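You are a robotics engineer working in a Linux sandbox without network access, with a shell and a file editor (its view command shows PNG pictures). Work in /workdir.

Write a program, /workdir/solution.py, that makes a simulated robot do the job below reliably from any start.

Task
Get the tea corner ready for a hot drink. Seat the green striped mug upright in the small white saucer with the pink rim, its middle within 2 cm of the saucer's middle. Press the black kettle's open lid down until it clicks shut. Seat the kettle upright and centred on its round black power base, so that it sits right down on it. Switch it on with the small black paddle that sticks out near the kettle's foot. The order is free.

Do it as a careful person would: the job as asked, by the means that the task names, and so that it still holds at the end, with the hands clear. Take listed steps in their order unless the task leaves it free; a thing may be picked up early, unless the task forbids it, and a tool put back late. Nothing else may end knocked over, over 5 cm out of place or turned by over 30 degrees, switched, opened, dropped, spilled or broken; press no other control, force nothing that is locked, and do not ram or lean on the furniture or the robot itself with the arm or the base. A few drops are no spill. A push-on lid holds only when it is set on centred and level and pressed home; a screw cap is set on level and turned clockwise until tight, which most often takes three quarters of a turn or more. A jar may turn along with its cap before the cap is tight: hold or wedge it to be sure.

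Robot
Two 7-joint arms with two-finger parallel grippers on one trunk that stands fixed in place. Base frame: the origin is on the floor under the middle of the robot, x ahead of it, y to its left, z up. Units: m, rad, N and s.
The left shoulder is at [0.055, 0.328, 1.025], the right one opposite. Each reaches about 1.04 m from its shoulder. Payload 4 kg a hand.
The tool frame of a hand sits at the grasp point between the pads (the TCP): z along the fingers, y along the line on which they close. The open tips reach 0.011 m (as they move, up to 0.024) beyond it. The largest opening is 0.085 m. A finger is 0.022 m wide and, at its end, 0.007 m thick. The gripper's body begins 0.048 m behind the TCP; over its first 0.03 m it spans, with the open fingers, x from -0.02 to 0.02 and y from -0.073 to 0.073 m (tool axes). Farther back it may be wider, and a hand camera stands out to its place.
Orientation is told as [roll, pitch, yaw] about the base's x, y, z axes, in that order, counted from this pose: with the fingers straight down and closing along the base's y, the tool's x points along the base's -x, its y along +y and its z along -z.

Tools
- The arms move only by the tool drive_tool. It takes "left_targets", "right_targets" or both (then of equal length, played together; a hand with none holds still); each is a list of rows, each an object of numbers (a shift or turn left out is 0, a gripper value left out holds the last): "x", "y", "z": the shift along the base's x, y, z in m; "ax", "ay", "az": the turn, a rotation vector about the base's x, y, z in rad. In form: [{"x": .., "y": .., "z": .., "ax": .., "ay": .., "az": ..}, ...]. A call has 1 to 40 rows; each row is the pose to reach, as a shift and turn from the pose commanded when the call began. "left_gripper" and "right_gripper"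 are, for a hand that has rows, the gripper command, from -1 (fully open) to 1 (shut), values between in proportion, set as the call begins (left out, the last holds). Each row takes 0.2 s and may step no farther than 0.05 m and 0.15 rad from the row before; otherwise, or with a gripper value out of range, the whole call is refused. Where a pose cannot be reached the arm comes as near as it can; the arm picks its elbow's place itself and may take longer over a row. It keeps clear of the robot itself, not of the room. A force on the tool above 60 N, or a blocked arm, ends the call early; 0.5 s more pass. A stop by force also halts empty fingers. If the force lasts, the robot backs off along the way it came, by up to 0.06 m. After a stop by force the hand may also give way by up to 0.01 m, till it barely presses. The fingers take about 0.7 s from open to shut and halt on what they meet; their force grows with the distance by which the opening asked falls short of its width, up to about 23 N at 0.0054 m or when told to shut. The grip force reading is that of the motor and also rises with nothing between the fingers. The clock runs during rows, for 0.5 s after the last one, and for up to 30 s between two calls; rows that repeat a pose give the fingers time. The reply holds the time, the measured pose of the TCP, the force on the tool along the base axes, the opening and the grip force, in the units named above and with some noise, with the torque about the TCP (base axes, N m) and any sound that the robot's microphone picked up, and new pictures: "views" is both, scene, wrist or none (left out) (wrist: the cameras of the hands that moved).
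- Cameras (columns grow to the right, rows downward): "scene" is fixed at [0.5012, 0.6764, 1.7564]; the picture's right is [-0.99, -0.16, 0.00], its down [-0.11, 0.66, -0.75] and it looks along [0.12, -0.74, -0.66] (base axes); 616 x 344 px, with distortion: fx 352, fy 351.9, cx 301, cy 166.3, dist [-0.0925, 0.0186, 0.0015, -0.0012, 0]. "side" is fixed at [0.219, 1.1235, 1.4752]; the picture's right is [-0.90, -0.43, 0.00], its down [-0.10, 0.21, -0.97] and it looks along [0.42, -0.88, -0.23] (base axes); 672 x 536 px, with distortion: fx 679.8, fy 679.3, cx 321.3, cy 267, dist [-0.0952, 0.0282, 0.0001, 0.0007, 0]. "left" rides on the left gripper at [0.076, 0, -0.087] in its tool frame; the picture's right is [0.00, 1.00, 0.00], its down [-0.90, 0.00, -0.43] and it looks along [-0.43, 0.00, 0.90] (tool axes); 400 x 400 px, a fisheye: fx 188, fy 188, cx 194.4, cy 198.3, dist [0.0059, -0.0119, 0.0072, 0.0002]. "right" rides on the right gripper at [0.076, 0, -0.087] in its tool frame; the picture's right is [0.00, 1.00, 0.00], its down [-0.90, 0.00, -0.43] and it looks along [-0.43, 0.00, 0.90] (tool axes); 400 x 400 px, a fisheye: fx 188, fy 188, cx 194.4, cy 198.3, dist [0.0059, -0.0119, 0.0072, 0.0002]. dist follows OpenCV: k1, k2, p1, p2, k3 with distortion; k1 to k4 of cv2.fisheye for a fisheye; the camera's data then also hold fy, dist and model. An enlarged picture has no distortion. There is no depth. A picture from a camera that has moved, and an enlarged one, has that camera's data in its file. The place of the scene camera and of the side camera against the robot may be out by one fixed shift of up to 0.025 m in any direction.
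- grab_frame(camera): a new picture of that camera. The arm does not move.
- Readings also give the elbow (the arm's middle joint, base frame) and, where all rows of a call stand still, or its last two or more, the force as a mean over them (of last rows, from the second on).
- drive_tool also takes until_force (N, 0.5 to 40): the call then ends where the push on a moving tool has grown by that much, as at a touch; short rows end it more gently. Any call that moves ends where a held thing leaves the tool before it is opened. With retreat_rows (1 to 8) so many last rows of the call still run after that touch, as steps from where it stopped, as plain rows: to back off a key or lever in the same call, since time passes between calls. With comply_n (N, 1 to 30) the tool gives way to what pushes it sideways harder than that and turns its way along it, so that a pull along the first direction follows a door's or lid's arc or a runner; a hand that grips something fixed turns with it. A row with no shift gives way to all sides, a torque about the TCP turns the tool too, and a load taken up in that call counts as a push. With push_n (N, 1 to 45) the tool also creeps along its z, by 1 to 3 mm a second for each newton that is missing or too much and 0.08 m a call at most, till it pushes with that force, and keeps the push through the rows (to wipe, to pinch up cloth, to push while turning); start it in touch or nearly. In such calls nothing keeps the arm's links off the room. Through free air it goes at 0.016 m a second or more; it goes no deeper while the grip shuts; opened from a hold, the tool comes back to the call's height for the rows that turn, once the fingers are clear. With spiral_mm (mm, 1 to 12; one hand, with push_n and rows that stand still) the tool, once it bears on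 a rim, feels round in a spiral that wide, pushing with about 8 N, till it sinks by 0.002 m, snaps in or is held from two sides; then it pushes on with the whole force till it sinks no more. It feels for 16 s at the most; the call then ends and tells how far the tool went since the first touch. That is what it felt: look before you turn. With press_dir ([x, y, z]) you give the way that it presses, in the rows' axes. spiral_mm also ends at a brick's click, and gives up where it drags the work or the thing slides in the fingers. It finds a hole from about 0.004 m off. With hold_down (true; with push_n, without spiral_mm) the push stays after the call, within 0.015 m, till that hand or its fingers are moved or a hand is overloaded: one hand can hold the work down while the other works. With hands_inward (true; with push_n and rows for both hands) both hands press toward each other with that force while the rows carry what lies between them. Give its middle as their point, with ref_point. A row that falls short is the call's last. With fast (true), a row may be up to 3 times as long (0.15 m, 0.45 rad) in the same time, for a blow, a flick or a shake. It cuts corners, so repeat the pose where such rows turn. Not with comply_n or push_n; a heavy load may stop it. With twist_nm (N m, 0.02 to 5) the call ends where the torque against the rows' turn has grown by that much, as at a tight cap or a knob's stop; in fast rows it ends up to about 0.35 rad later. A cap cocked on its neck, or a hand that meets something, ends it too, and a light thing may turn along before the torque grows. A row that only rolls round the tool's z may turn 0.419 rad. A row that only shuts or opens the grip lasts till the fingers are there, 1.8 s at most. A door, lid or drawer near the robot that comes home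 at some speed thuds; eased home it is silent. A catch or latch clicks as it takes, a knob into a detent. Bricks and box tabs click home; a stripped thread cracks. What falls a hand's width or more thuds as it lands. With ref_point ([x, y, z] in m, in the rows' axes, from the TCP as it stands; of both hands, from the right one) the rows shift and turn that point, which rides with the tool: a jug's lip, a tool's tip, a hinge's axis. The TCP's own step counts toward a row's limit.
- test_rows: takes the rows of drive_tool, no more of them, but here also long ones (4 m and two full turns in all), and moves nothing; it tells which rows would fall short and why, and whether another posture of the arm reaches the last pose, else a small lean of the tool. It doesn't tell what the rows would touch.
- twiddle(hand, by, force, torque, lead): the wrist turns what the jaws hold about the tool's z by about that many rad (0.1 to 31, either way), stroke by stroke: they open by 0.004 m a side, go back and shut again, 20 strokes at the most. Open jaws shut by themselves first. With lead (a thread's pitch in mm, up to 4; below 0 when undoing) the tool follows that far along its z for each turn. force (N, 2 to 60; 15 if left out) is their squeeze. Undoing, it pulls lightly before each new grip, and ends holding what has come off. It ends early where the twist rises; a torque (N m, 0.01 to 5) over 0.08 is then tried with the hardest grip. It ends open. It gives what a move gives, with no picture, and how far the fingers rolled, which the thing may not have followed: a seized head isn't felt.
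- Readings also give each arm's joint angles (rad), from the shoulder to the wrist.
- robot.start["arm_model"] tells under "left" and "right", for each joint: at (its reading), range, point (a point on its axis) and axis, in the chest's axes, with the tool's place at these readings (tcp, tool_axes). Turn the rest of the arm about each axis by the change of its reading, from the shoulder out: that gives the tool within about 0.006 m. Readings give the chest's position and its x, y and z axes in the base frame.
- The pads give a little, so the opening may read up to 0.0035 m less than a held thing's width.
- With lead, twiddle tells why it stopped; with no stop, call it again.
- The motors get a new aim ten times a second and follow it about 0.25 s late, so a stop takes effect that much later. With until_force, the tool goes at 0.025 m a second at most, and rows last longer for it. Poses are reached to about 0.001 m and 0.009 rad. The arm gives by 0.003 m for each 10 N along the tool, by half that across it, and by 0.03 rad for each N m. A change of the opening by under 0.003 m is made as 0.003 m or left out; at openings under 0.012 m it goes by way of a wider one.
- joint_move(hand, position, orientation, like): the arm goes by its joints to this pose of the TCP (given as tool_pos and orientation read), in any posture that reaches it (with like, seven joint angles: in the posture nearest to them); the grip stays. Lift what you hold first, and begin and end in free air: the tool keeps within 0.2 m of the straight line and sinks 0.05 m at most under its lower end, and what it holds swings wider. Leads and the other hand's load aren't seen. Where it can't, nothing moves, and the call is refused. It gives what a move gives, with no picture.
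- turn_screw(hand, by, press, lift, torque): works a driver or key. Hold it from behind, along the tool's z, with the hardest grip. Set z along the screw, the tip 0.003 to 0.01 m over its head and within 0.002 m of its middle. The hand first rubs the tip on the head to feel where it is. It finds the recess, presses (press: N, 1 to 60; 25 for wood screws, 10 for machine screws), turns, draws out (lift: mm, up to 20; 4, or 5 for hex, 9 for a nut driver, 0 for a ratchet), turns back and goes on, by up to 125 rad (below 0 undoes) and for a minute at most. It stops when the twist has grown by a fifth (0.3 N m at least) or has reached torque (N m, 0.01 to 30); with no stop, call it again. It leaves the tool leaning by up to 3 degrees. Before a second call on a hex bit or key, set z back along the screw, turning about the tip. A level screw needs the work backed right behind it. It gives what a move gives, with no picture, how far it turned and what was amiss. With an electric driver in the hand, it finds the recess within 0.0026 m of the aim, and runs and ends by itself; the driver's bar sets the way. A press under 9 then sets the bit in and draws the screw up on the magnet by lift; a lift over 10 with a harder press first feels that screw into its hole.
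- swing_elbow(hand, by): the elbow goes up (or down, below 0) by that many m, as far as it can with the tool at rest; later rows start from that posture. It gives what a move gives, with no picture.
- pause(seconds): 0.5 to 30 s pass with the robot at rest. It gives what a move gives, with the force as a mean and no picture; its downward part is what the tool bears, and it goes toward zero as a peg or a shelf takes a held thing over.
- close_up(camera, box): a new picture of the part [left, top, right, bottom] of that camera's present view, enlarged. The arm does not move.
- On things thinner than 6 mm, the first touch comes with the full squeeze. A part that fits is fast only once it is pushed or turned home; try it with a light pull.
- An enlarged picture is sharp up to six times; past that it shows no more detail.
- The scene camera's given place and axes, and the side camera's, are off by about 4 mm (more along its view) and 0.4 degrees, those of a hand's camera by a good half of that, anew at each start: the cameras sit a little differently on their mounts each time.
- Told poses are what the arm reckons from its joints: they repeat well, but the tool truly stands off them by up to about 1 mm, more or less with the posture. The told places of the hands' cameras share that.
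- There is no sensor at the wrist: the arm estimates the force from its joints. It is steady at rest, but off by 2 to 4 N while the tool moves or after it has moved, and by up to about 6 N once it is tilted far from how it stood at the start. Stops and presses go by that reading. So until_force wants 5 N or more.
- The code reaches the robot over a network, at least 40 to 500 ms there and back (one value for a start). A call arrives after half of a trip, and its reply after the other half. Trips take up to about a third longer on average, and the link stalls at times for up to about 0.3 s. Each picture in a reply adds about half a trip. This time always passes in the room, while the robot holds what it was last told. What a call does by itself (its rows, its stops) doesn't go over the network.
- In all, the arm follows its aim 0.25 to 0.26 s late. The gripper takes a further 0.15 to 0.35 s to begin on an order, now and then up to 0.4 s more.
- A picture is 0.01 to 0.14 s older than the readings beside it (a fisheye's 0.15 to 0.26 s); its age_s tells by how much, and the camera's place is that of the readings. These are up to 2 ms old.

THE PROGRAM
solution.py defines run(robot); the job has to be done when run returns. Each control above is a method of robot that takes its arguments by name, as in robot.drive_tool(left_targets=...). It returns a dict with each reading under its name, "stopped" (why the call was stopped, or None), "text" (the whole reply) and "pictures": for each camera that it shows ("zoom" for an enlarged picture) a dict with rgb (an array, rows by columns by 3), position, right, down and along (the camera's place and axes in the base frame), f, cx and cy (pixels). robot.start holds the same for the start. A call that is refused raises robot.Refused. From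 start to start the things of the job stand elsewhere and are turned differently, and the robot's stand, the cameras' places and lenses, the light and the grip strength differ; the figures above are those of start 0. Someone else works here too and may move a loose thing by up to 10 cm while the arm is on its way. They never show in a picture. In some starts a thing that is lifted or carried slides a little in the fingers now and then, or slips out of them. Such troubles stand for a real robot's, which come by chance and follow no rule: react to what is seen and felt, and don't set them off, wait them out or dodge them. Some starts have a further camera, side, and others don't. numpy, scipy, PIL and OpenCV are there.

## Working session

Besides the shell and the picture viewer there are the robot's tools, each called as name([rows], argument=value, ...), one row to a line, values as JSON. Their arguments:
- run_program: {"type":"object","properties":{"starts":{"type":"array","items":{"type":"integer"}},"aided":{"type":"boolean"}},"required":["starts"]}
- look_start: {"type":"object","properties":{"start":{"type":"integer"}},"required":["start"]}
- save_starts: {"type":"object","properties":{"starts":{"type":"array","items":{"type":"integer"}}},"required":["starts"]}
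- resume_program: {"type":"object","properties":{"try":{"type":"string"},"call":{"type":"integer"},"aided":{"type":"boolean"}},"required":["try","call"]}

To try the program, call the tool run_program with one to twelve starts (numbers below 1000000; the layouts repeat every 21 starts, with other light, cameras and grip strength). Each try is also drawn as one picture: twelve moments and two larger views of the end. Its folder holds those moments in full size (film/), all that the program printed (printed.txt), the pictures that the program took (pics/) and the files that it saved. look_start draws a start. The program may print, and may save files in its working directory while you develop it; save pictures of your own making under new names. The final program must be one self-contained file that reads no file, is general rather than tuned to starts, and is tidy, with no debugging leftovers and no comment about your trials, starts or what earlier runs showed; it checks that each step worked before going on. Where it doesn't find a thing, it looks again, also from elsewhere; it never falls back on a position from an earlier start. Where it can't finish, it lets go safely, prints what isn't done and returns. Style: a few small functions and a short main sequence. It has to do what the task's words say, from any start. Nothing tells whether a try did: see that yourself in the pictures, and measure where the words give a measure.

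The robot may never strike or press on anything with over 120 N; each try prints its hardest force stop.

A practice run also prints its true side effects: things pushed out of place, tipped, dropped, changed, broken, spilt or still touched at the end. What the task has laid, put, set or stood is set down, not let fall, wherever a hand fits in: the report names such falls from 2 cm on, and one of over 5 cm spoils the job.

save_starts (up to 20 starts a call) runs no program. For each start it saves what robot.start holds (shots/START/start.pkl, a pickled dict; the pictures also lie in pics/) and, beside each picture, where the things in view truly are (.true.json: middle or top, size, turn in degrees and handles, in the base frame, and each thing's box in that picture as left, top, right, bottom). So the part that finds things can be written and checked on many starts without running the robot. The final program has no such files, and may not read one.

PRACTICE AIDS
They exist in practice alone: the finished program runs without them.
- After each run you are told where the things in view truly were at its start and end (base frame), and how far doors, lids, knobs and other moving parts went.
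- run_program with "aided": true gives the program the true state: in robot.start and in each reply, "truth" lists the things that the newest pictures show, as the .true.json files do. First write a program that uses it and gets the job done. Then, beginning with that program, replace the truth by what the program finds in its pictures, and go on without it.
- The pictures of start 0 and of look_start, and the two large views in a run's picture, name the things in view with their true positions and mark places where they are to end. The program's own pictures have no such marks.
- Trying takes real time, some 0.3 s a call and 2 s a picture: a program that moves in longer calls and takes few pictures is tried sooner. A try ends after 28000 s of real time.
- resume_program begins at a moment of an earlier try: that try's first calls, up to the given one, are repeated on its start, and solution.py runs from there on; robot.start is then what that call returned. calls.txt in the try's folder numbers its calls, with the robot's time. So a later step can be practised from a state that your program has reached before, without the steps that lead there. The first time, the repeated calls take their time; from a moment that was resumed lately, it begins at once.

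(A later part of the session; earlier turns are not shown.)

```bash
cd /workdir && cat p_hand.py p_job.py p_debug.py
```

```text
# ---------------------------------------------------------------- moving

TOOL_DOWN = np.diag([-1.0, 1.0, -1.0])
FINGERTIP = np.array([-0.011, 0, 0.024])
WIDE = 0.085
CLEAR_HEIGHT = COUNTER + 0.30


def backed(pose, distance):
    return Pose(pose.pos - distance * pose.rot[:, 2], pose.rot)


def raised(pose, distance):
    return Pose(pose.pos + distance * UP, pose.rot)


def tip_at(point, rot):
    return Pose(point - rot @ FINGERTIP, rot)


class Hand:
    def __init__(self, robot, side):
        self.robot, self.side = robot, side
        self.read(robot.start)
        model = robot.start["arm_model"][side]
        self.points = np.array(model["point"]) + robot.start["chest position"]
        self.axes, self.limits = np.array(model["axis"]), np.array(model["range"])
        self.start_joints, self.start_pose, self.shoulder = np.array(model["at"]), self.pose, self.points[1]
        self.lens = robot.start["pictures"][side]
        eye, axes = camera_pose(self.lens)
        self.mount = Pose((eye - self.pose.pos) @ self.pose.rot, self.pose.rot.T @ axes)
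        outward = np.sign(self.shoulder[1])
        self.home = Pose(np.array([0.42, 0.45 * outward, COUNTER + 0.32]), facing(rad(-30) * outward, rad(35)))
        self.holding = False

    def read(self, reply):
        rot = Rotation.from_euler("xyz", reply[f"{self.side}_orientation"]).as_matrix() @ TOOL_DOWN
        self.pose = Pose(np.array(reply[f"{self.side}_tool_pos"]), rot)
        self.gap, self.push = reply[f"{self.side}_finger_gap"], reply[f"{self.side}_ft_force"][2]
        self.stopped, self.clicks = reply.get("stopped"), reply.get("text", "").count("click")

    def look(self, shape, pose, cover):
        """A view from the hand, enlarged around the shape at the pose if that is in sight and not close by."""
        if pose:
            ray = (pose.pos + shape.middle * UP - place(self.pose, self.mount.pos)) @ self.pose.rot @ self.mount.rot
            distance, middle = np.linalg.norm(ray), np.array(project(self.lens, ray))
            if distance > 2 * shape.size and ray[2] > 0.55 * distance:
                half = self.lens["f"] * shape.size / distance
                box = np.r_[middle - half, middle + half].clip(0, len(self.lens["rgb"])).astype(int).tolist()
                return View(self.robot.close_up(camera=self.side, box=box)["pictures"]["zoom"], self, cover)
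        return View(self.robot.grab_frame(camera=self.side)["pictures"][self.side], self, cover)

    def posture(self, pose, bend=1):
        """Joint angles for the pose, elbow up and wrist bent down (1) or up (-1), and the strain in them."""
        def errors(joints):
            pos, rot = self.start_pose
            for point, swing in zip(self.points[::-1], turn(self.axes * (joints - self.start_joints)[:, None])[::-1]):
                pos, rot = point + swing @ (pos - point), swing @ rot
            return np.r_[100 * (pos - pose.pos), 20 * turn_between(rot, pose.rot),
                         [0.3, 0, 1, 0.7, 0.3, 0.4, 0.2] * (joints - easy)]

        easy = np.array([0, 0.4, 0, 1.6, 0, 0.6 * bend, 0])
        low, high = self.limits.T + [[0.2], [-0.2]]
        (low if bend > 0 else high)[5] = 0
        seeds = (easy + [0, 0, 0, 0, roll, 0.4 * bend, 0] for roll in (-1.2, 1.2))
        found = min((least_squares(errors, seed, bounds=(low, high)) for seed in seeds), key=lambda found: found.cost)
        return found.x, found.cost

    def above(self, pose):
        """The pose lifted clear of everything on the counter, and drawn in a little."""
        rise = max(0, CLEAR_HEIGHT - pose.pos[2])
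        return Pose(pose.pos + rise * (UP + 0.4 * level(heading(self.shoulder - pose.pos))), pose.rot)

    def strain(self, pose, bend=1):
        return max(self.posture(p, bend)[1] for p in (pose, self.above(backed(pose, 0.1))))

    def drive(self, rows, gap=None, **options):
        """Rows of shift and turn from the pose commanded last; gap is the opening to take."""
        if gap is not None:
            options[f"{self.side}_gripper"] = float(np.clip(1 - 2 * gap / WIDE, -1, 1))
        options[f"{self.side}_targets"] = [dict(zip(("x", "y", "z", "ax", "ay", "az"), map(float, row))) for row in rows]
        self.read(self.robot.drive_tool(**options))

    def move(self, *poses, step=0.035, spin=0.1, **options):
        """Go in straight lines through the poses."""
        rows, last = [], self.pose
        for pose in poses:
            shift, swing = pose.pos - last.pos, turn_between(last.rot, pose.rot)
            count = int(max(np.linalg.norm(shift) / step, np.linalg.norm(swing) / spin)) + 1
            rows += [Pose(last.pos + t * shift, turn(t * swing) @ last.rot) for t in np.arange(1, count + 1) / count]
            last = pose
        for first in range(0, len(rows), 40):
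            self.drive([np.r_[row.pos - self.pose.pos, turn_between(self.pose.rot, row.rot)]
                        for row in rows[first:first + 40]], **options)
            if self.stopped:
                break

    def reach(self, *poses, **options):
        """Move, and make sure that the hand got there."""
        self.move(*poses, **options)
        if self.stopped or np.linalg.norm(self.pose.pos - poses[-1].pos) > 0.012:
            raise Trouble(f"the {self.side} hand was held up ({self.stopped or 'out of reach'})")

    def travel(self, pose, bend=1, gap=None):
        """Go to the pose by way of the free air above the counter."""
        if self.pose.pos[2] < CLEAR_HEIGHT - 0.01:
            self.move(self.above(self.pose))
        high = self.above(pose)
        orientation = Rotation.from_matrix(high.rot @ TOOL_DOWN).as_euler("xyz")
        try:
            self.read(self.robot.joint_move(hand=self.side, position=high.pos.tolist(), orientation=orientation.tolist(),
                                            like=self.posture(high, bend)[0].tolist()))
        except self.robot.Refused:
            self.move(high)
        self.reach(pose, gap=gap)

    def go_home(self):
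        if np.linalg.norm(self.pose.pos - self.home.pos) > 0.01:
            self.travel(self.home, gap=WIDE)

    def grasp(self, narrowest, widest):
        self.drive([[0]] * 7, gap=0)
        self.holding = True
        if not narrowest < self.gap < widest:
            raise Trouble(f"the {self.side} hand did not get a proper hold")

    def let_go(self):
        """Open a little and draw the fingers back."""
        self.drive([[0]] * 6, gap=self.gap + 0.024)
        self.holding = False
        self.move(backed(self.pose, 0.11), step=0.02)

    def press(self, depth, most):
        """Press down bit by bit till it clicks, and come up again. Tells whether it clicked just once."""
        start, free, clicks, sunk = self.pose, self.push, 0, 0
        while not clicks and self.push - free < most and start.pos[2] - self.pose.pos[2] < depth and sunk < 0.08:
            self.drive([[0, 0, -0.003], [0, 0, -0.006]])
            clicks, sunk = self.clicks, sunk + 0.006
        self.drive([[0, 0, z] for z in np.linspace(-0.002, sunk + 0.01, 7)])
        return clicks + self.clicks == 1



# ---------------------------------------------------------------- keeping track of the things

class Thing:
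    """A thing's shape, where it is thought to be, and the seat that it belongs on."""

    def __init__(self, shape, seat=None, seat_height=0.0):
        self.shape, self.seat, self.seat_height = shape, seat, seat_height
        self.pose = self.guest = None
        if seat:
            seat.guest = self

    def footing(self, pose):
        """The place under the pose where the thing would stand: on the counter or on its seat."""
        seated = self.seat and self.seat.pose and apart(pose, self.seat.pose) < 0.06
        return np.r_[pose.pos[:2], COUNTER + (self.seat_height if seated else 0)]


class Corner:
    """The two hands and the four things."""

    def __init__(self, robot):
        self.left, self.right = self.hands = Hand(robot, "left"), Hand(robot, "right")
        self.base, self.saucer = Thing(BASE), Thing(SAUCER)
        self.kettle, self.mug = Thing(OPEN_KETTLE, self.base, SEAT_HEIGHT), Thing(MUG, self.saucer, 0.007)

    def look(self, thing, pose=None):
        """Both hands' views, enlarged around the pose if there is one, without what may cover the thing."""
        cover = (thing.guest.shape, thing.guest.pose) if thing.guest and thing.guest.pose else None
        return [hand.look(thing.shape, pose, cover) for hand in self.hands]

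    def spot(self, thing, anywhere=False):
        """Look for the thing near its last place, or anywhere on the counter. Tells whether it was seen."""
        near, reach = ([0.7, 0, COUNTER], (0.25, 0.62)) if anywhere else (thing.footing(thing.pose), (0.12, 0.12))
        guesses, best = [locate(thing.shape, self.look(thing), np.array(near), reach)], CLEARLY_SEEN
        if thing.pose and apart(thing.pose, guesses[0]) > 0.02:
            guesses.append(thing.pose)
        for guess in guesses:
            views = self.look(thing, guess)
            pose = locate(thing.shape, views, thing.footing(guess), (0.03, 0.03), count=2000)
            quality = match(thing.shape, views, pose)
            if quality > best:
                thing.pose, best = pose, quality
        return best > CLEARLY_SEEN

    def find(self, thing):
        """Search the whole counter for the thing, from one lookout after another."""
        if self.spot(thing, anywhere=True):
            return
        for hand, y in ((self.left, 0.18), (self.right, -0.18), (self.left, 0.42), (self.right, -0.42)):
            hand.travel(Pose(np.array([0.5, y, COUNTER + 0.36]), facing(0, rad(42))))
            seen = self.spot(thing, anywhere=True)
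            hand.go_home()
            if seen:
                return
        raise Trouble(f"the {thing.shape.name} can't be found")

    def approach(self, thing, plan, gap, bend=1):
        """Bring a hand before the thing, planning anew whenever that turns out to stand otherwise."""
        for _ in range(4):
            planned, (hand, work) = thing.pose, plan()
            for other in self.hands:
                if other is not hand:
                    other.go_home()
            hand.travel(backed(work, 0.1), bend, gap)
            if not self.spot(thing):
                raise Trouble(f"the {thing.shape.name} is out of sight")
            if apart(planned, thing.pose) < 0.02 and abs(wrap(yaw(planned) - yaw(thing.pose))) < rad(15):
                return hand, work.rot
        raise Trouble(f"the {thing.shape.name} does not stay in its place")

    def check_seated(self, thing, tolerance):
        """Look whether the thing stands upright in the middle of its seat."""
        if not (self.spot(thing) and self.spot(thing.seat) and apart(thing.pose, thing.seat.pose) < tolerance):
            raise Trouble(f"the {thing.shape.name} does not stand in the middle of the {thing.seat.shape.name}")

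    def clear_hands(self):
        """Set down what is held, and take both hands home."""
        for hand in self.hands:
            if hand.holding:
                if hand.gap > 0.012:
                    hand.move(raised(hand.pose, -0.06), step=0.003, until_force=7)
                hand.let_go()
            elif hand.pose.pos[2] < COUNTER + 0.17:
                hand.move(backed(hand.pose, 0.1), step=0.02)
        for hand in self.hands:
            hand.go_home()


def easiest_way(hands, point, azimuth, leeway, tilt):
    """The hand and pose that reach a point with little strain, pointing within leeway of the azimuth."""
    ways = [(hand, off, Pose(point, facing(azimuth + off, tilt)))
            for hand in hands for off in np.linspace(-leeway, leeway, 7)]
    hand, _, pose = min(ways, key=lambda way: way[0].strain(way[2]) + 0.3 * (way[1] / leeway) ** 2)
    return hand, pose


def carry(hand, thing, goal):
    """Bring the held thing to the goal."""
    start, swing = thing.pose, turn_between(thing.pose.rot, goal.rot)
    hand.reach(*(Pose(start.pos + t * (goal.pos - start.pos) + turn(t * swing) @ (hand.pose.pos - start.pos),
                      turn(t * swing) @ hand.pose.rot) for t in np.linspace(0.2, 1, 5)), step=0.016, spin=0.05)
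    thing.pose = goal


def hovering(pose, height, angle):
    """Upright at a height over the counter, above the pose, and turned to the angle."""
    return Pose(np.r_[pose.pos[:2], COUNTER + height], turn(UP * angle))


def short_of(start, goal, distance):
    """The pose on the way from start to goal that has so far still to go."""
    share = max(0, 1 - distance / (apart(start, goal) + 1e-6))
    rot = turn(UP * share * wrap(yaw(goal) - yaw(start)) + UP * yaw(start))
    return Pose(np.r_[(start.pos + share * (goal.pos - start.pos))[:2], goal.pos[2]], rot)


# ---------------------------------------------------------------- the kettle's handle
# The fingers come from the side, rolled so that one wedges the handle from within, a little higher,
# and the other from without: the full kettle then can't swing forward between them.

WEDGE = rad(33)


def handle_grip(kettle, side, skew):
    rot = facing(yaw(kettle) - side * (np.pi / 2 + skew), rad(12)) @ turn([0, 0, -side * WEDGE])
    return Pose(place(kettle, GRIP), rot)


def plan_handle(hand, kettle, base):
    """The grip, and the way the kettle is to face on the base, so that both are easy and the paddle is near."""
    def ways():
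        for side, goal_yaws in ((1, (160, 145)), (-1, (230, 245))):
            for skew in rad([0, 15, 30]):
                grip = handle_grip(kettle, side, skew)
                for rank, goal_yaw in enumerate(rad(goal_yaws)):
                    there = handle_grip(Pose(base.pos, turn(UP * goal_yaw)), side, skew)
                    yield max(hand.strain(grip, -1), hand.strain(there, -1)) + 12 * skew + rank, grip, goal_yaw

    return min(ways(), key=lambda way: way[0])[1:]


def see_held_kettle(corner, hand):
    """Look how the kettle hangs in the hand. The opening of the fingers tells how it is tipped between them."""
    kettle = corner.kettle
    wedge = np.arccos(min(1, 0.0222 / np.hypot(hand.gap, 0.0262))) - np.arctan2(0.0262, hand.gap)
    rot = kettle.pose.rot @ turn([0, np.arcsin(abs(kettle.pose.rot[:, 2] @ hand.pose.rot[:, 1])) - wedge, 0])
    views = corner.look(kettle, kettle.pose)
    kettle.pose = fit(KETTLE, views, Pose(hand.pose.pos - rot @ GRIP, rot), [0.005, 0.006, 0.035, 0.03, 0.01, 0.2], GRIP)
    if match(KETTLE, views, kettle.pose) < CLEARLY_SEEN:
        raise Trouble("the kettle is not seen in the hand")


def see_held_mug(mug, hand):
    """Look into the mug from the hand that holds it."""
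    views = [hand.look(HELD_MUG, None, None)]
    mug.pose = fit(HELD_MUG, views, mug.pose, [0.01, 0.01, 0.025, 0.15, 0.15, 0], 0.094 * UP)


# ---------------------------------------------------------------- the steps

def shut_lid(corner):
    """Press the kettle's lid shut"""
    kettle = corner.kettle
    corner.find(kettle)

    def behind_lid():
        return easiest_way(corner.hands, place(kettle.pose, [0.12, 0, 0.26]), yaw(kettle.pose) + np.pi, rad(50), rad(45))

    hand, rot = corner.approach(kettle, behind_lid, gap=0)
    sweep = [on_lid(KNOB + 0.025 * UP, LID_OPEN)] + [on_lid(KNOB, angle) for angle in rad([82, 65, 45, 25, 12, 5])]
    hand.reach(tip_at(place(kettle.pose, sweep[0]), rot), step=0.02)
    kettle.shape = KETTLE
    hand.move(*(tip_at(place(kettle.pose, point), rot) for point in sweep[1:]), step=0.008, until_force=15)
    clicked = hand.clicks or hand.press(depth=0.035, most=46)
    hand.move(backed(raised(hand.pose, 0.03), 0.06))
    if not clicked:
        raise Trouble("the lid did not click")


def seat_kettle(corner):
    """Seat the kettle on its base"""
    kettle, base, hand = corner.kettle, corner.base, corner.right
    corner.find(kettle)
    corner.find(base)
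    corner.approach(kettle, lambda: (hand, plan_handle(hand, kettle.pose, base.pose)[0]), gap=0.078, bend=-1)
    grip, goal_yaw = plan_handle(hand, kettle.pose, base.pose)
    hand.reach(backed(grip, 0.05), grip, step=0.008, until_force=10)
    empty = hand.push
    hand.grasp(0.024, 0.05)
    carry(hand, kettle, hovering(kettle.pose, 0.045, yaw(kettle.pose)))
    if empty - hand.push < 4:
        raise Trouble("the kettle did not come up")
    for to_go in (0.19, 0):
        see_held_kettle(corner, hand)
        carry(hand, kettle, short_of(kettle.pose, hovering(base.pose, 0.045, goal_yaw), to_go))
    corner.left.travel(Pose(base.pose.pos + 0.3 * level(rad(110)) + 0.22 * UP, facing(rad(-70), rad(18))))
    for _ in range(5):
        see_held_kettle(corner, hand)
        if not corner.spot(base):
            carry(hand, kettle, hovering(kettle.pose, 0.12, goal_yaw))
            continue
        low = apart(kettle.pose, base.pose) < 0.02 and lean(kettle.pose) < rad(6)
        there = apart(kettle.pose, base.pose) < 0.004 and kettle.pose.pos[2] < COUNTER + 0.036
        carry(hand, kettle, hovering(base.pose, 0.029 if low else 0.045, goal_yaw))
        if there:
            break
    hand.move(raised(hand.pose, -0.03), step=0.002, until_force=10)
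    hand.let_go()
    corner.check_seated(kettle, 0.008)


def seat_mug(corner):
    """Seat the mug in the saucer"""
    mug, saucer, hand = corner.mug, corner.saucer, corner.left
    corner.find(mug)
    corner.find(saucer)
    waist = 0.068 * UP

    def over_handle():
        azimuth = yaw(mug.pose) + (np.pi if abs(yaw(mug.pose)) > np.pi / 2 else 0)
        return easiest_way([hand], place(mug.pose, waist), azimuth, rad(40), rad(50))

    _, rot = corner.approach(mug, over_handle, gap=WIDE)
    grip = Pose(place(mug.pose, waist), rot)
    hand.reach(backed(grip, 0.06), grip, step=0.008, until_force=8)
    hand.grasp(0.066, 0.083)
    carry(hand, mug, hovering(mug.pose, 0.04, yaw(mug.pose)))
    goal_yaw = yaw(mug.pose) + rad(-35) - heading(rot[:, 2])
    for _ in range(3):
        see_held_mug(mug, hand)
        carry(hand, mug, hovering(short_of(mug.pose, saucer.pose, 0.15), 0.04, goal_yaw))
        if not corner.spot(saucer):
            raise Trouble("the saucer is out of sight")
        aim = hovering(saucer.pose, 0.04, goal_yaw)
        for _ in range(2):
            see_held_mug(mug, hand)
            carry(hand, mug, aim)
        if not corner.spot(saucer) or apart(aim, saucer.pose) < 0.015:
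            break
    hand.move(raised(hand.pose, -0.045), step=0.003, until_force=6)
    hand.let_go()
    corner.check_seated(mug, 0.012)


def switch_on(corner):
    """Switch the kettle on"""
    kettle = corner.kettle
    over_pad = PADDLE @ [0.109, 0, 0.036]

    def before_paddle():
        inward = heading(kettle.pose.rot @ -over_pad)
        hand, pose = easiest_way(corner.hands, place(kettle.pose, over_pad), inward, rad(45), rad(50))
        return hand, tip_at(*pose)

    hand, rot = corner.approach(kettle, before_paddle, gap=0)
    hand.reach(tip_at(place(kettle.pose, over_pad), rot), step=0.015)
    if not hand.press(depth=0.03, most=22):
        raise Trouble("the paddle did not stay down")


def attempt(step, corner, tries=3):
    """Try a step till it has worked, and leave the hands empty and at home."""
    for _ in range(tries):
        try:
            corner.clear_hands()
            step(corner)
            return True
        except Trouble as trouble:
            print(f"{step.__doc__}: {trouble}.")
    return False


def run(robot):
    corner = Corner(robot)
    undone = [step.__doc__ for step in (shut_lid, seat_kettle, seat_mug, switch_on) if not attempt(step, corner)]
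    corner.clear_hands()
    print("Not done: " + "; ".join(undone) + "." if undone else "The tea corner is ready.")


# ======================= development logging only
import pickle, builtins, traceback, time
_OUT=open('log.txt','w'); _LOG=[]; _T={}; _now=[0]; _last={}
np.set_printoptions(suppress=True,linewidth=200)
def _p(*a): builtins.print('%.0f'%_now[0],*a,file=_OUT,flush=True)
def print(*a): _p('PRINT',*a); builtins.print(*a)
def _truth(name):
    T=_T
    try:
        if name=='kettle':
            k=T['kettle']; A=[[.029,0,.1025],[.116,0,.119]]; B=[k['centre'],k['handles'][0]]
            if k['tilt']<1:
                R=turn(UP*rad(k['yaw'])); return Pose(np.array(k['centre'])-R@A[0]+.0005*UP,R)
            A=np.array(A+[[.0592,0,.209],[.0339,-.0591,.022]]); B=np.array(B+[T['kettle lid']['pivot'],T['kettle switch']['pivot']])
            R=Rotation.align_vectors(B-B.mean(0),A-A.mean(0))[0].as_matrix(); return Pose(B.mean(0)-R@A.mean(0),R)
        if name=='power base': return Pose(np.r_[T['kettle base_top']['top'][:2],COUNTER],np.eye(3))
        if name=='mug':
            m=T['green mug']; a=rad(m['yaw']); return Pose(np.array(m['centre'])-.0205*level(a)-.048*UP,turn(UP*a))
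        if name=='saucer': return Pose(np.r_[T['rose saucer']['centre'][:2],COUNTER],np.eye(3))
    except KeyError: return None
def _err(shape,pose,views):
    t=_truth(shape.name); s='%s %s yaw %.0f lean %.1f m %s'%(shape.name,pose.pos.round(3),np.degrees(yaw(pose)),np.degrees(lean(pose)),' '.join('%.2f%s'%(_match(shape,[v],pose),'' if 'dist' in v.picture else 'z') for v in views))
    if t is None: return s
    s+=' ERR %s'%((pose.pos-t.pos)*1000).round(0)
    s+=(' %s'%np.degrees(turn_between(t.rot,pose.rot)).round(0) if shape.name in('kettle','mug') else '')
    return s+(' tilt %.0f'%_T['green mug']['tilt'] if shape.name=='mug' else '')
def _steps(): return '/'.join(f.name for f in traceback.extract_stack() if f.name in('shut_lid','seat_kettle','seat_mug','switch_on','check_seated','approach','find','spot','see_held_kettle','see_held_mug','check_all'))
class _Robot:
    def __init__(s,r): s._r=r; s.start=r.start; s.Refused=r.Refused; s.n=0
    def __getattr__(s,name):
        def call(**kw):
            try: r=getattr(s._r,name)(**kw)
            except s._r.Refused as e: _p('REFUSED',name,kw if name=='close_up' else '',str(e)[:300]); raise
            s.n+=1; _now[0]=r.get('t',_now[0]); _last['n']=s.n
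            if r.get('truth'): _T.update({t['name']+('_top' if 'top' in t else ''):t for t in r['truth']})
            if name in('drive_tool','joint_move'):
                side=kw.get('hand') or ('left' if 'left_targets' in kw else 'right')
                other=[l[:170] for l in r['text'].split('\n') if l and not l.startswith(('left_','right_','chest','t:','right joints','left joints'))]
                fr=[f.name for f in traceback.extract_stack() if f.name not in('call','drive','move','reach','<lambda>')][-1]
                _p('#%d'%s.n,side[0],name[0],fr,np.round(r[side+'_tool_pos'],3),'F',np.round(r[side+'_ft_force'],0),'gap %.4f'%r[side+'_finger_gap'],'q',np.round(r[side+'_joint angles'],1),other or '')
            return r
        return call
_match=match
def _wrap():
    global locate,fit,attempt
    lo,f0,at,lk,cs=locate,fit,attempt,Corner.look,Corner.check_seated
    def look(s,thing,pose=None):
        views=lk(s,thing,pose); g=thing.guest
        _LOG.append(dict(tag=_steps(),name=thing.shape.name,open=thing.shape is OPEN_KETTLE,at=pose and tuple(pose),pics=[v.picture for v in views],hands=[(tuple(h.pose),h.gap) for h in s.hands],
                         cover=tuple(g.pose) if g and g.pose else None,truth=dict(_T),n=_last['n'],t=_now[0]))
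        return views
    hl=Hand.look
    def hlook(h,shape,pose,cover):
        v=hl(h,shape,pose,cover)
        if shape is HELD_MUG: _LOG.append(dict(tag=_steps(),name='mug',open=False,at=None,pics=[v.picture],hands=[(tuple(h.pose),h.gap)],cover=None,truth=dict(_T),n=_last['n'],t=_now[0]))
        return v
    Hand.look=hlook
    def locate(shape,views,near,reach,**k):
        p=lo(shape,views,near,reach,**k); _p('  V',_steps().split('/',1)[-1],'wide' if reach[0]>.1 else 'near','#%d'%_last['n'],_err(shape,p,views)); return p
    def fit(shape,views,guess,spread,*a,**k):
        p=f0(shape,views,guess,spread,*a,**k)
        if spread[2]>0: _p('  V held','#%d'%_last['n'],_err(shape,p,views))
        return p
    def check_seated(c,thing,*a):
        try: cs(c,thing,*a)
        finally:
            t,u=_truth(thing.shape.name),_truth(thing.seat.shape.name)
            _p('  SEATED',thing.shape.name,'off %.1f'%(1000*apart(thing.pose,thing.seat.pose)),'TRUE off %.1f z %.1f lean %.1f'%(1000*apart(t,u),1000*(t.pos[2]-COUNTER),np.degrees(lean(t))) if t and u else '')
    def attempt(step,*a,**k):
        _p('STEP',step.__name__); return at(step,*a,**k)
    Corner.look,Corner.check_seated=look,check_seated
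_wrap(); _run=run
def run(robot):
    if robot.start.get('truth'): _T.update({t['name']+('_top' if 'top' in t else ''):t for t in robot.start['truth']})
    try: _run(_Robot(robot))
    finally: pickle.dump(_LOG,open('log.pkl','wb'))
```

```bash
cd /workdir && cat e2.py t12.py dev.py lg.sh; ls; ls runs
```

```text
import pickle,glob,sys,time,types,numpy as np,cv2
from dev import proj,bgr,sheet,draw
exec(open('/workdir/p_head.py').read()+open('/workdir/p_vision.py').read())
np.set_printoptions(suppress=True,linewidth=200)
def t_kettle(T):
    k=T['kettle']
    A=[[.029,0,.1025],[.116,0,.119]]; B=[k['centre'],k['handles'][0]]
    if k['tilt']<1:
        R=turn(UP*rad(k['yaw'])); return Pose(np.array(k['centre'])-R@A[0]+.0005*UP,R)
    A=np.array(A+[[.0592,0,.209],[.0339,-.0591,.022]]); B=np.array(B+[T['kettle lid']['pivot'],T['kettle switch']['pivot']])
    R=Rotation.align_vectors(B-B.mean(0),A-A.mean(0))[0].as_matrix()
    return Pose(B.mean(0)-R@A.mean(0),R)
def t_base(T): return Pose(np.r_[T['kettle base_top']['top'][:2],COUNTER],np.eye(3))
def t_mug(T):
    m=T['green mug']; a=rad(m['yaw']); return Pose(np.array(m['centre'])-.0205*level(a)-.048*UP,turn(UP*a))
def t_saucer(T): return Pose(np.r_[T['rose saucer']['centre'][:2],COUNTER],np.eye(3))
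TR={'kettle':t_kettle,'power base':t_base,'mug':t_mug,'saucer':t_saucer}
def shape_of(e): return {'kettle':OPEN_KETTLE if e['open'] else KETTLE,'power base':BASE,'mug':MUG,'saucer':SAUCER}[e['name']]
def entries(pat,sel=lambda e:True):
    for f in sorted(sum((glob.glob(f'/workdir/runs/{p}/log.pkl') for p in pat.split(',')),[])):
        for e in pickle.load(open(f,'rb')):
            e['run']=f.split('/')[-2]
            if 'hands' in e and sel(e): yield e
def views_of(e,true_cover=False):
    cover=None
    if e['cover']:
        sh={'power base':KETTLE,'saucer':MUG}[e['name']]; cover=(sh,TR[sh.name](e['truth']) if true_cover else Pose(*e['cover']))
    return [View(p,types.SimpleNamespace(pose=Pose(*h[0]),gap=h[1]),cover) for p,h in zip(e['pics'],e['hands'])]
def truth(e): return TR[e['name']](e['truth'])
def overlay(v,shape,pose,size=None,scale=2,im=None,col=(0,255,255),g=.7):
    p=v.picture
    if im is None:
        im=bgr(p,g,scale); m=cv2.resize(np.isnan(v.cues['dark']).astype('uint8'),None,fx=scale,fy=scale,interpolation=0)>0
        im[m]=im[m]*.7+np.array([70,0,0])
    eyes=((v.eye-pose.pos)@pose.rot)[None]; rows=shape.edges
    if shape.cone: rows=np.r_[cone_edges(eyes,*shape.cone)[0],rows]
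    n=np.cross(rows[:,3:6],rows[:,:3]-eyes); n/=np.linalg.norm(n,axis=1,keepdims=True)
    X=(rows[:,:3]+rows[:,9:10]*n)@pose.rot.T+pose.pos
    uv=proj(p,X)*scale+(scale-1)/2
    for u in uv: cv2.circle(im,tuple(np.clip(u*16,-1e6,1e6).astype(int).tolist()),18,col,-1,cv2.LINE_AA,4)
    if size is None: return im
    c=(uv.min(0)+uv.max(0))/2; h=int(np.clip((uv.max(0)-uv.min(0)).max()*1.25,60,400*scale))
    return cv2.resize(cv2.getRectSubPix(im,(h,h),tuple(map(float,np.clip(c,0,np.array(im.shape[1::-1])-1)))),(size,size),interpolation=cv2.INTER_AREA)
def tiles(es,size=500,n=3,which=(0,1),path='v/a.png'):
    ims=[]
    for e in es:
        for i,v in enumerate(views_of(e)):
            if i in which:
                im=overlay(v,shape_of(e),truth(e),size,2,col=(0,0,255)); cv2.putText(im,'%s #%d %s'%(e['run'],e['n'],'lr'[i]),(2,14),0,.5,(255,0,0),1); ims.append(im)
    sheet(ims,n,path)
import pickle,types,sys
from dev import load
exec(open('p_head.py').read()+open('p_vision.py').read()+open('p_hand.py').read()+open('p_job.py').read())
np.set_printoptions(suppress=True,linewidth=200,precision=2)
BASES={2:(.814,-.31)}
def layout(i):
    s,T=load(i)
    for j in (i,i+21):
        try:
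            s2,T2=load(j); T={**T2,**T}
        except Exception: pass
    k=T['kettle']; R=turn(UP*rad(k['yaw'])); K=Pose(np.array(k['centre'])-R@[.029,0,.102],R)
    b=T['kettle base_top']['top'] if 'kettle base_top' in T else T['kettle base']['centre']
    return s,K,Pose(np.r_[b[:2],COUNTER],np.eye(3)),T
def chain(h,q):
    P=list(h.points)+[h.start_pose.pos]; A=list(h.axes); rot=h.start_pose.rot
    for i in range(7):
        S=turn(A[i]*(q[i]-h.start_joints[i]))
        for j in range(i+1,8): P[j]=P[i]+S@(P[j]-P[i])
        for j in range(i+1,7): A[j]=S@A[j]
        rot=S@rot
    return P,A,rot
def tau(h,q,com,w=15):
    P,A,rot=chain(h,q); ms=[(2.3,(P[1]+P[3])/2),(1.3,(P[3]+P[5])/2),(2,(P[5]+P[7])/2),(w/9.8,com)]
    return abs(sum(m*9.8*np.cross(p-P[1],-UP)@A[1] for m,p in ms)),P[3]
def ik(h,pose,q3,bend=-1):
    def errors(q):
        P,A,rot=chain(h,q); return np.r_[100*(P[7]-pose.pos),20*turn_between(rot,pose.rot),[0.3,0,2,0.3,0.1,0.2,0.1]*(q-easy)]
    easy=np.array([0,.4,q3,1.6,0,.6*bend,0]); low,high=h.limits.T+[[.15],[-.15]]; high[5]=0
    return min((least_squares(errors,easy+[0,0,0,0,r,.4*bend,0],bounds=(low,high)) for r in(-1.2,1.2,2.2)),key=lambda f:f.cost).x
if __name__=='__main__':
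  for i in range(21):
    s,K,B,T=layout(i); h=Hand(types.SimpleNamespace(start=s),'right'); grip,gy=plan_handle(h,K,B)
    side=1 if gy<rad(200) else -1; there=handle_grip(hovering(B,.03,gy),side,0)
    print('%2d'%i,'side',side,K.pos[:2],B.pos[:2],'yaw %.0f %.0f'%(np.degrees(yaw(K))%360,np.degrees(gy)))
    for q3 in(0,-.7,-1.1):
        qa,qb=ik(h,grip,q3),ik(h,there,q3); ta,ea=tau(h,qa,K.pos); tb,eb=tau(h,qb,B.pos)
        print('    ',q3,'%.1f'%ta,qa,ea,'| %.1f'%tb,qb,eb)
import pickle, json, glob, numpy as np, cv2
def load(i):
    s=pickle.load(open(f'/workdir/shots/{i}/start.pkl','rb'))
    th={}
    for f in glob.glob(f'/workdir/shots/{i}/pics/000*.true.json'):
        th.update(names(json.load(open(f))['things']))
    return s,th
def names(things):
    return {t['name']+('_top' if 'top' in t else ''):t for t in things}
def proj(p,X):
    d=np.asarray(X,float)-p['position']
    x,y,z=d@p['right'],d@p['down'],d@p['along']
    m=p.get('model')
    if m=='fisheye':
        r=np.hypot(x,y)+1e-12; t=np.arctan2(r,z); k=p['dist']
        s=t*(1+k[0]*t**2+k[1]*t**4+k[2]*t**6+k[3]*t**8)/r
        a,b=x*s,y*s
    else:
        a,b=x/z,y/z
        if m=='radial':
            k=p['dist']; r2=a*a+b*b; s=1+k[0]*r2+k[1]*r2**2+k[4]*r2**3
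            a,b=a*s+2*k[2]*a*b+k[3]*(r2+2*a*a), b*s+k[2]*(r2+2*b*b)+2*k[3]*a*b
    return np.stack([p['cx']+p['f']*a,p['cy']+p.get('fy',p['f'])*b],-1)
def ray(p,uv):
    uv=np.atleast_2d(np.asarray(uv,float))
    K=np.array([[p['f'],0,p['cx']],[0,p.get('fy',p['f']),p['cy']],[0,0,1]])
    m=p.get('model')
    if m=='fisheye': n=cv2.fisheye.undistortPoints(uv[None],K,np.array(p['dist']))[0]
    elif m=='radial': n=cv2.undistortPoints(uv[None],K,np.array(p['dist']))[:,0]
    else: n=(uv-K[:2,2])/p['f']
    d=n[:,:1]*p['right']+n[:,1:]*p['down']+p['along']
    return d/np.linalg.norm(d,axis=1,keepdims=True)
def hit(p,uv,n,c):
    d=ray(p,uv); n=np.asarray(n,float)
    t=(c-p['position']@n)/(d@n)
    return p['position']+t[:,None]*d
def circ(c,r,z,n=64):
    a=np.linspace(0,2*np.pi,n)
    return np.c_[c[0]+r*np.cos(a),c[1]+r*np.sin(a),np.full(n,z)]
def draw(im,p,X,col=(0,255,255),s=1):
    uv=proj(p,X)*s+(s-1)/2
    cv2.polylines(im,[np.clip(uv*16,-1e6,1e6).astype(np.int32)],False,col,1,cv2.LINE_AA,4)
def bgr(p,g=1,s=1):
    im=np.clip(255*(p['rgb'][...,::-1]/255.)**g,0,255).astype('uint8').copy()
    return im if s==1 else cv2.resize(im,None,fx=s,fy=s,interpolation=cv2.INTER_CUBIC)
def sheet(ims,n,path):
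    h=max(i.shape[0] for i in ims); w=max(i.shape[1] for i in ims)
    ims=[cv2.copyMakeBorder(i,0,h-i.shape[0],0,w-i.shape[1],0) for i in ims]
    while len(ims)%n: ims.append(ims[0]*0)
    cv2.imwrite(path,np.vstack([np.hstack(ims[j:j+n]) for j in range(0,len(ims),n)]))
# usage: lg.sh run from to
awk -v a=$2 -v b=$3 '$1>=a && $1<=b' runs/$1/log.txt | sed 's/check_seated\///g; s/the commanded pose.*//; s/the force on the tool changed by as much as was asked/FORCE/' | cut -c1-220
aid1.py
aid2.py
dev.py
e2.py
ev.py
final.py
kl.py
lg.sh
mk.sh
mot0.py
old1
p_debug.py
p_hand.py
p_head.py
p_job.py
p_vision.py
pics
runs
sh2.py
shots
show.py
solution.py
start0
t1.py
t10.py
t11.py
t12.py
t2.py
t3.py
t4.py
t5.py
t6.py
t7.py
t8.py
t9.py
tab.py
tab.txt
v
003_start0
003_start13
003_start3
004_start0
005_start0
006_start0
007_start13
007_start15
007_start16
007_start2
007_start5
007_start9
008_start1
008_start16
008_start17
008_start18
008_start20
008_start7
009_start17
010_start17
010_start3
011_start17
012_start17
013_start21
013_start38
014_start23
014_start25
014_start26
014_start29
014_start33
014_start40
015_start23
```

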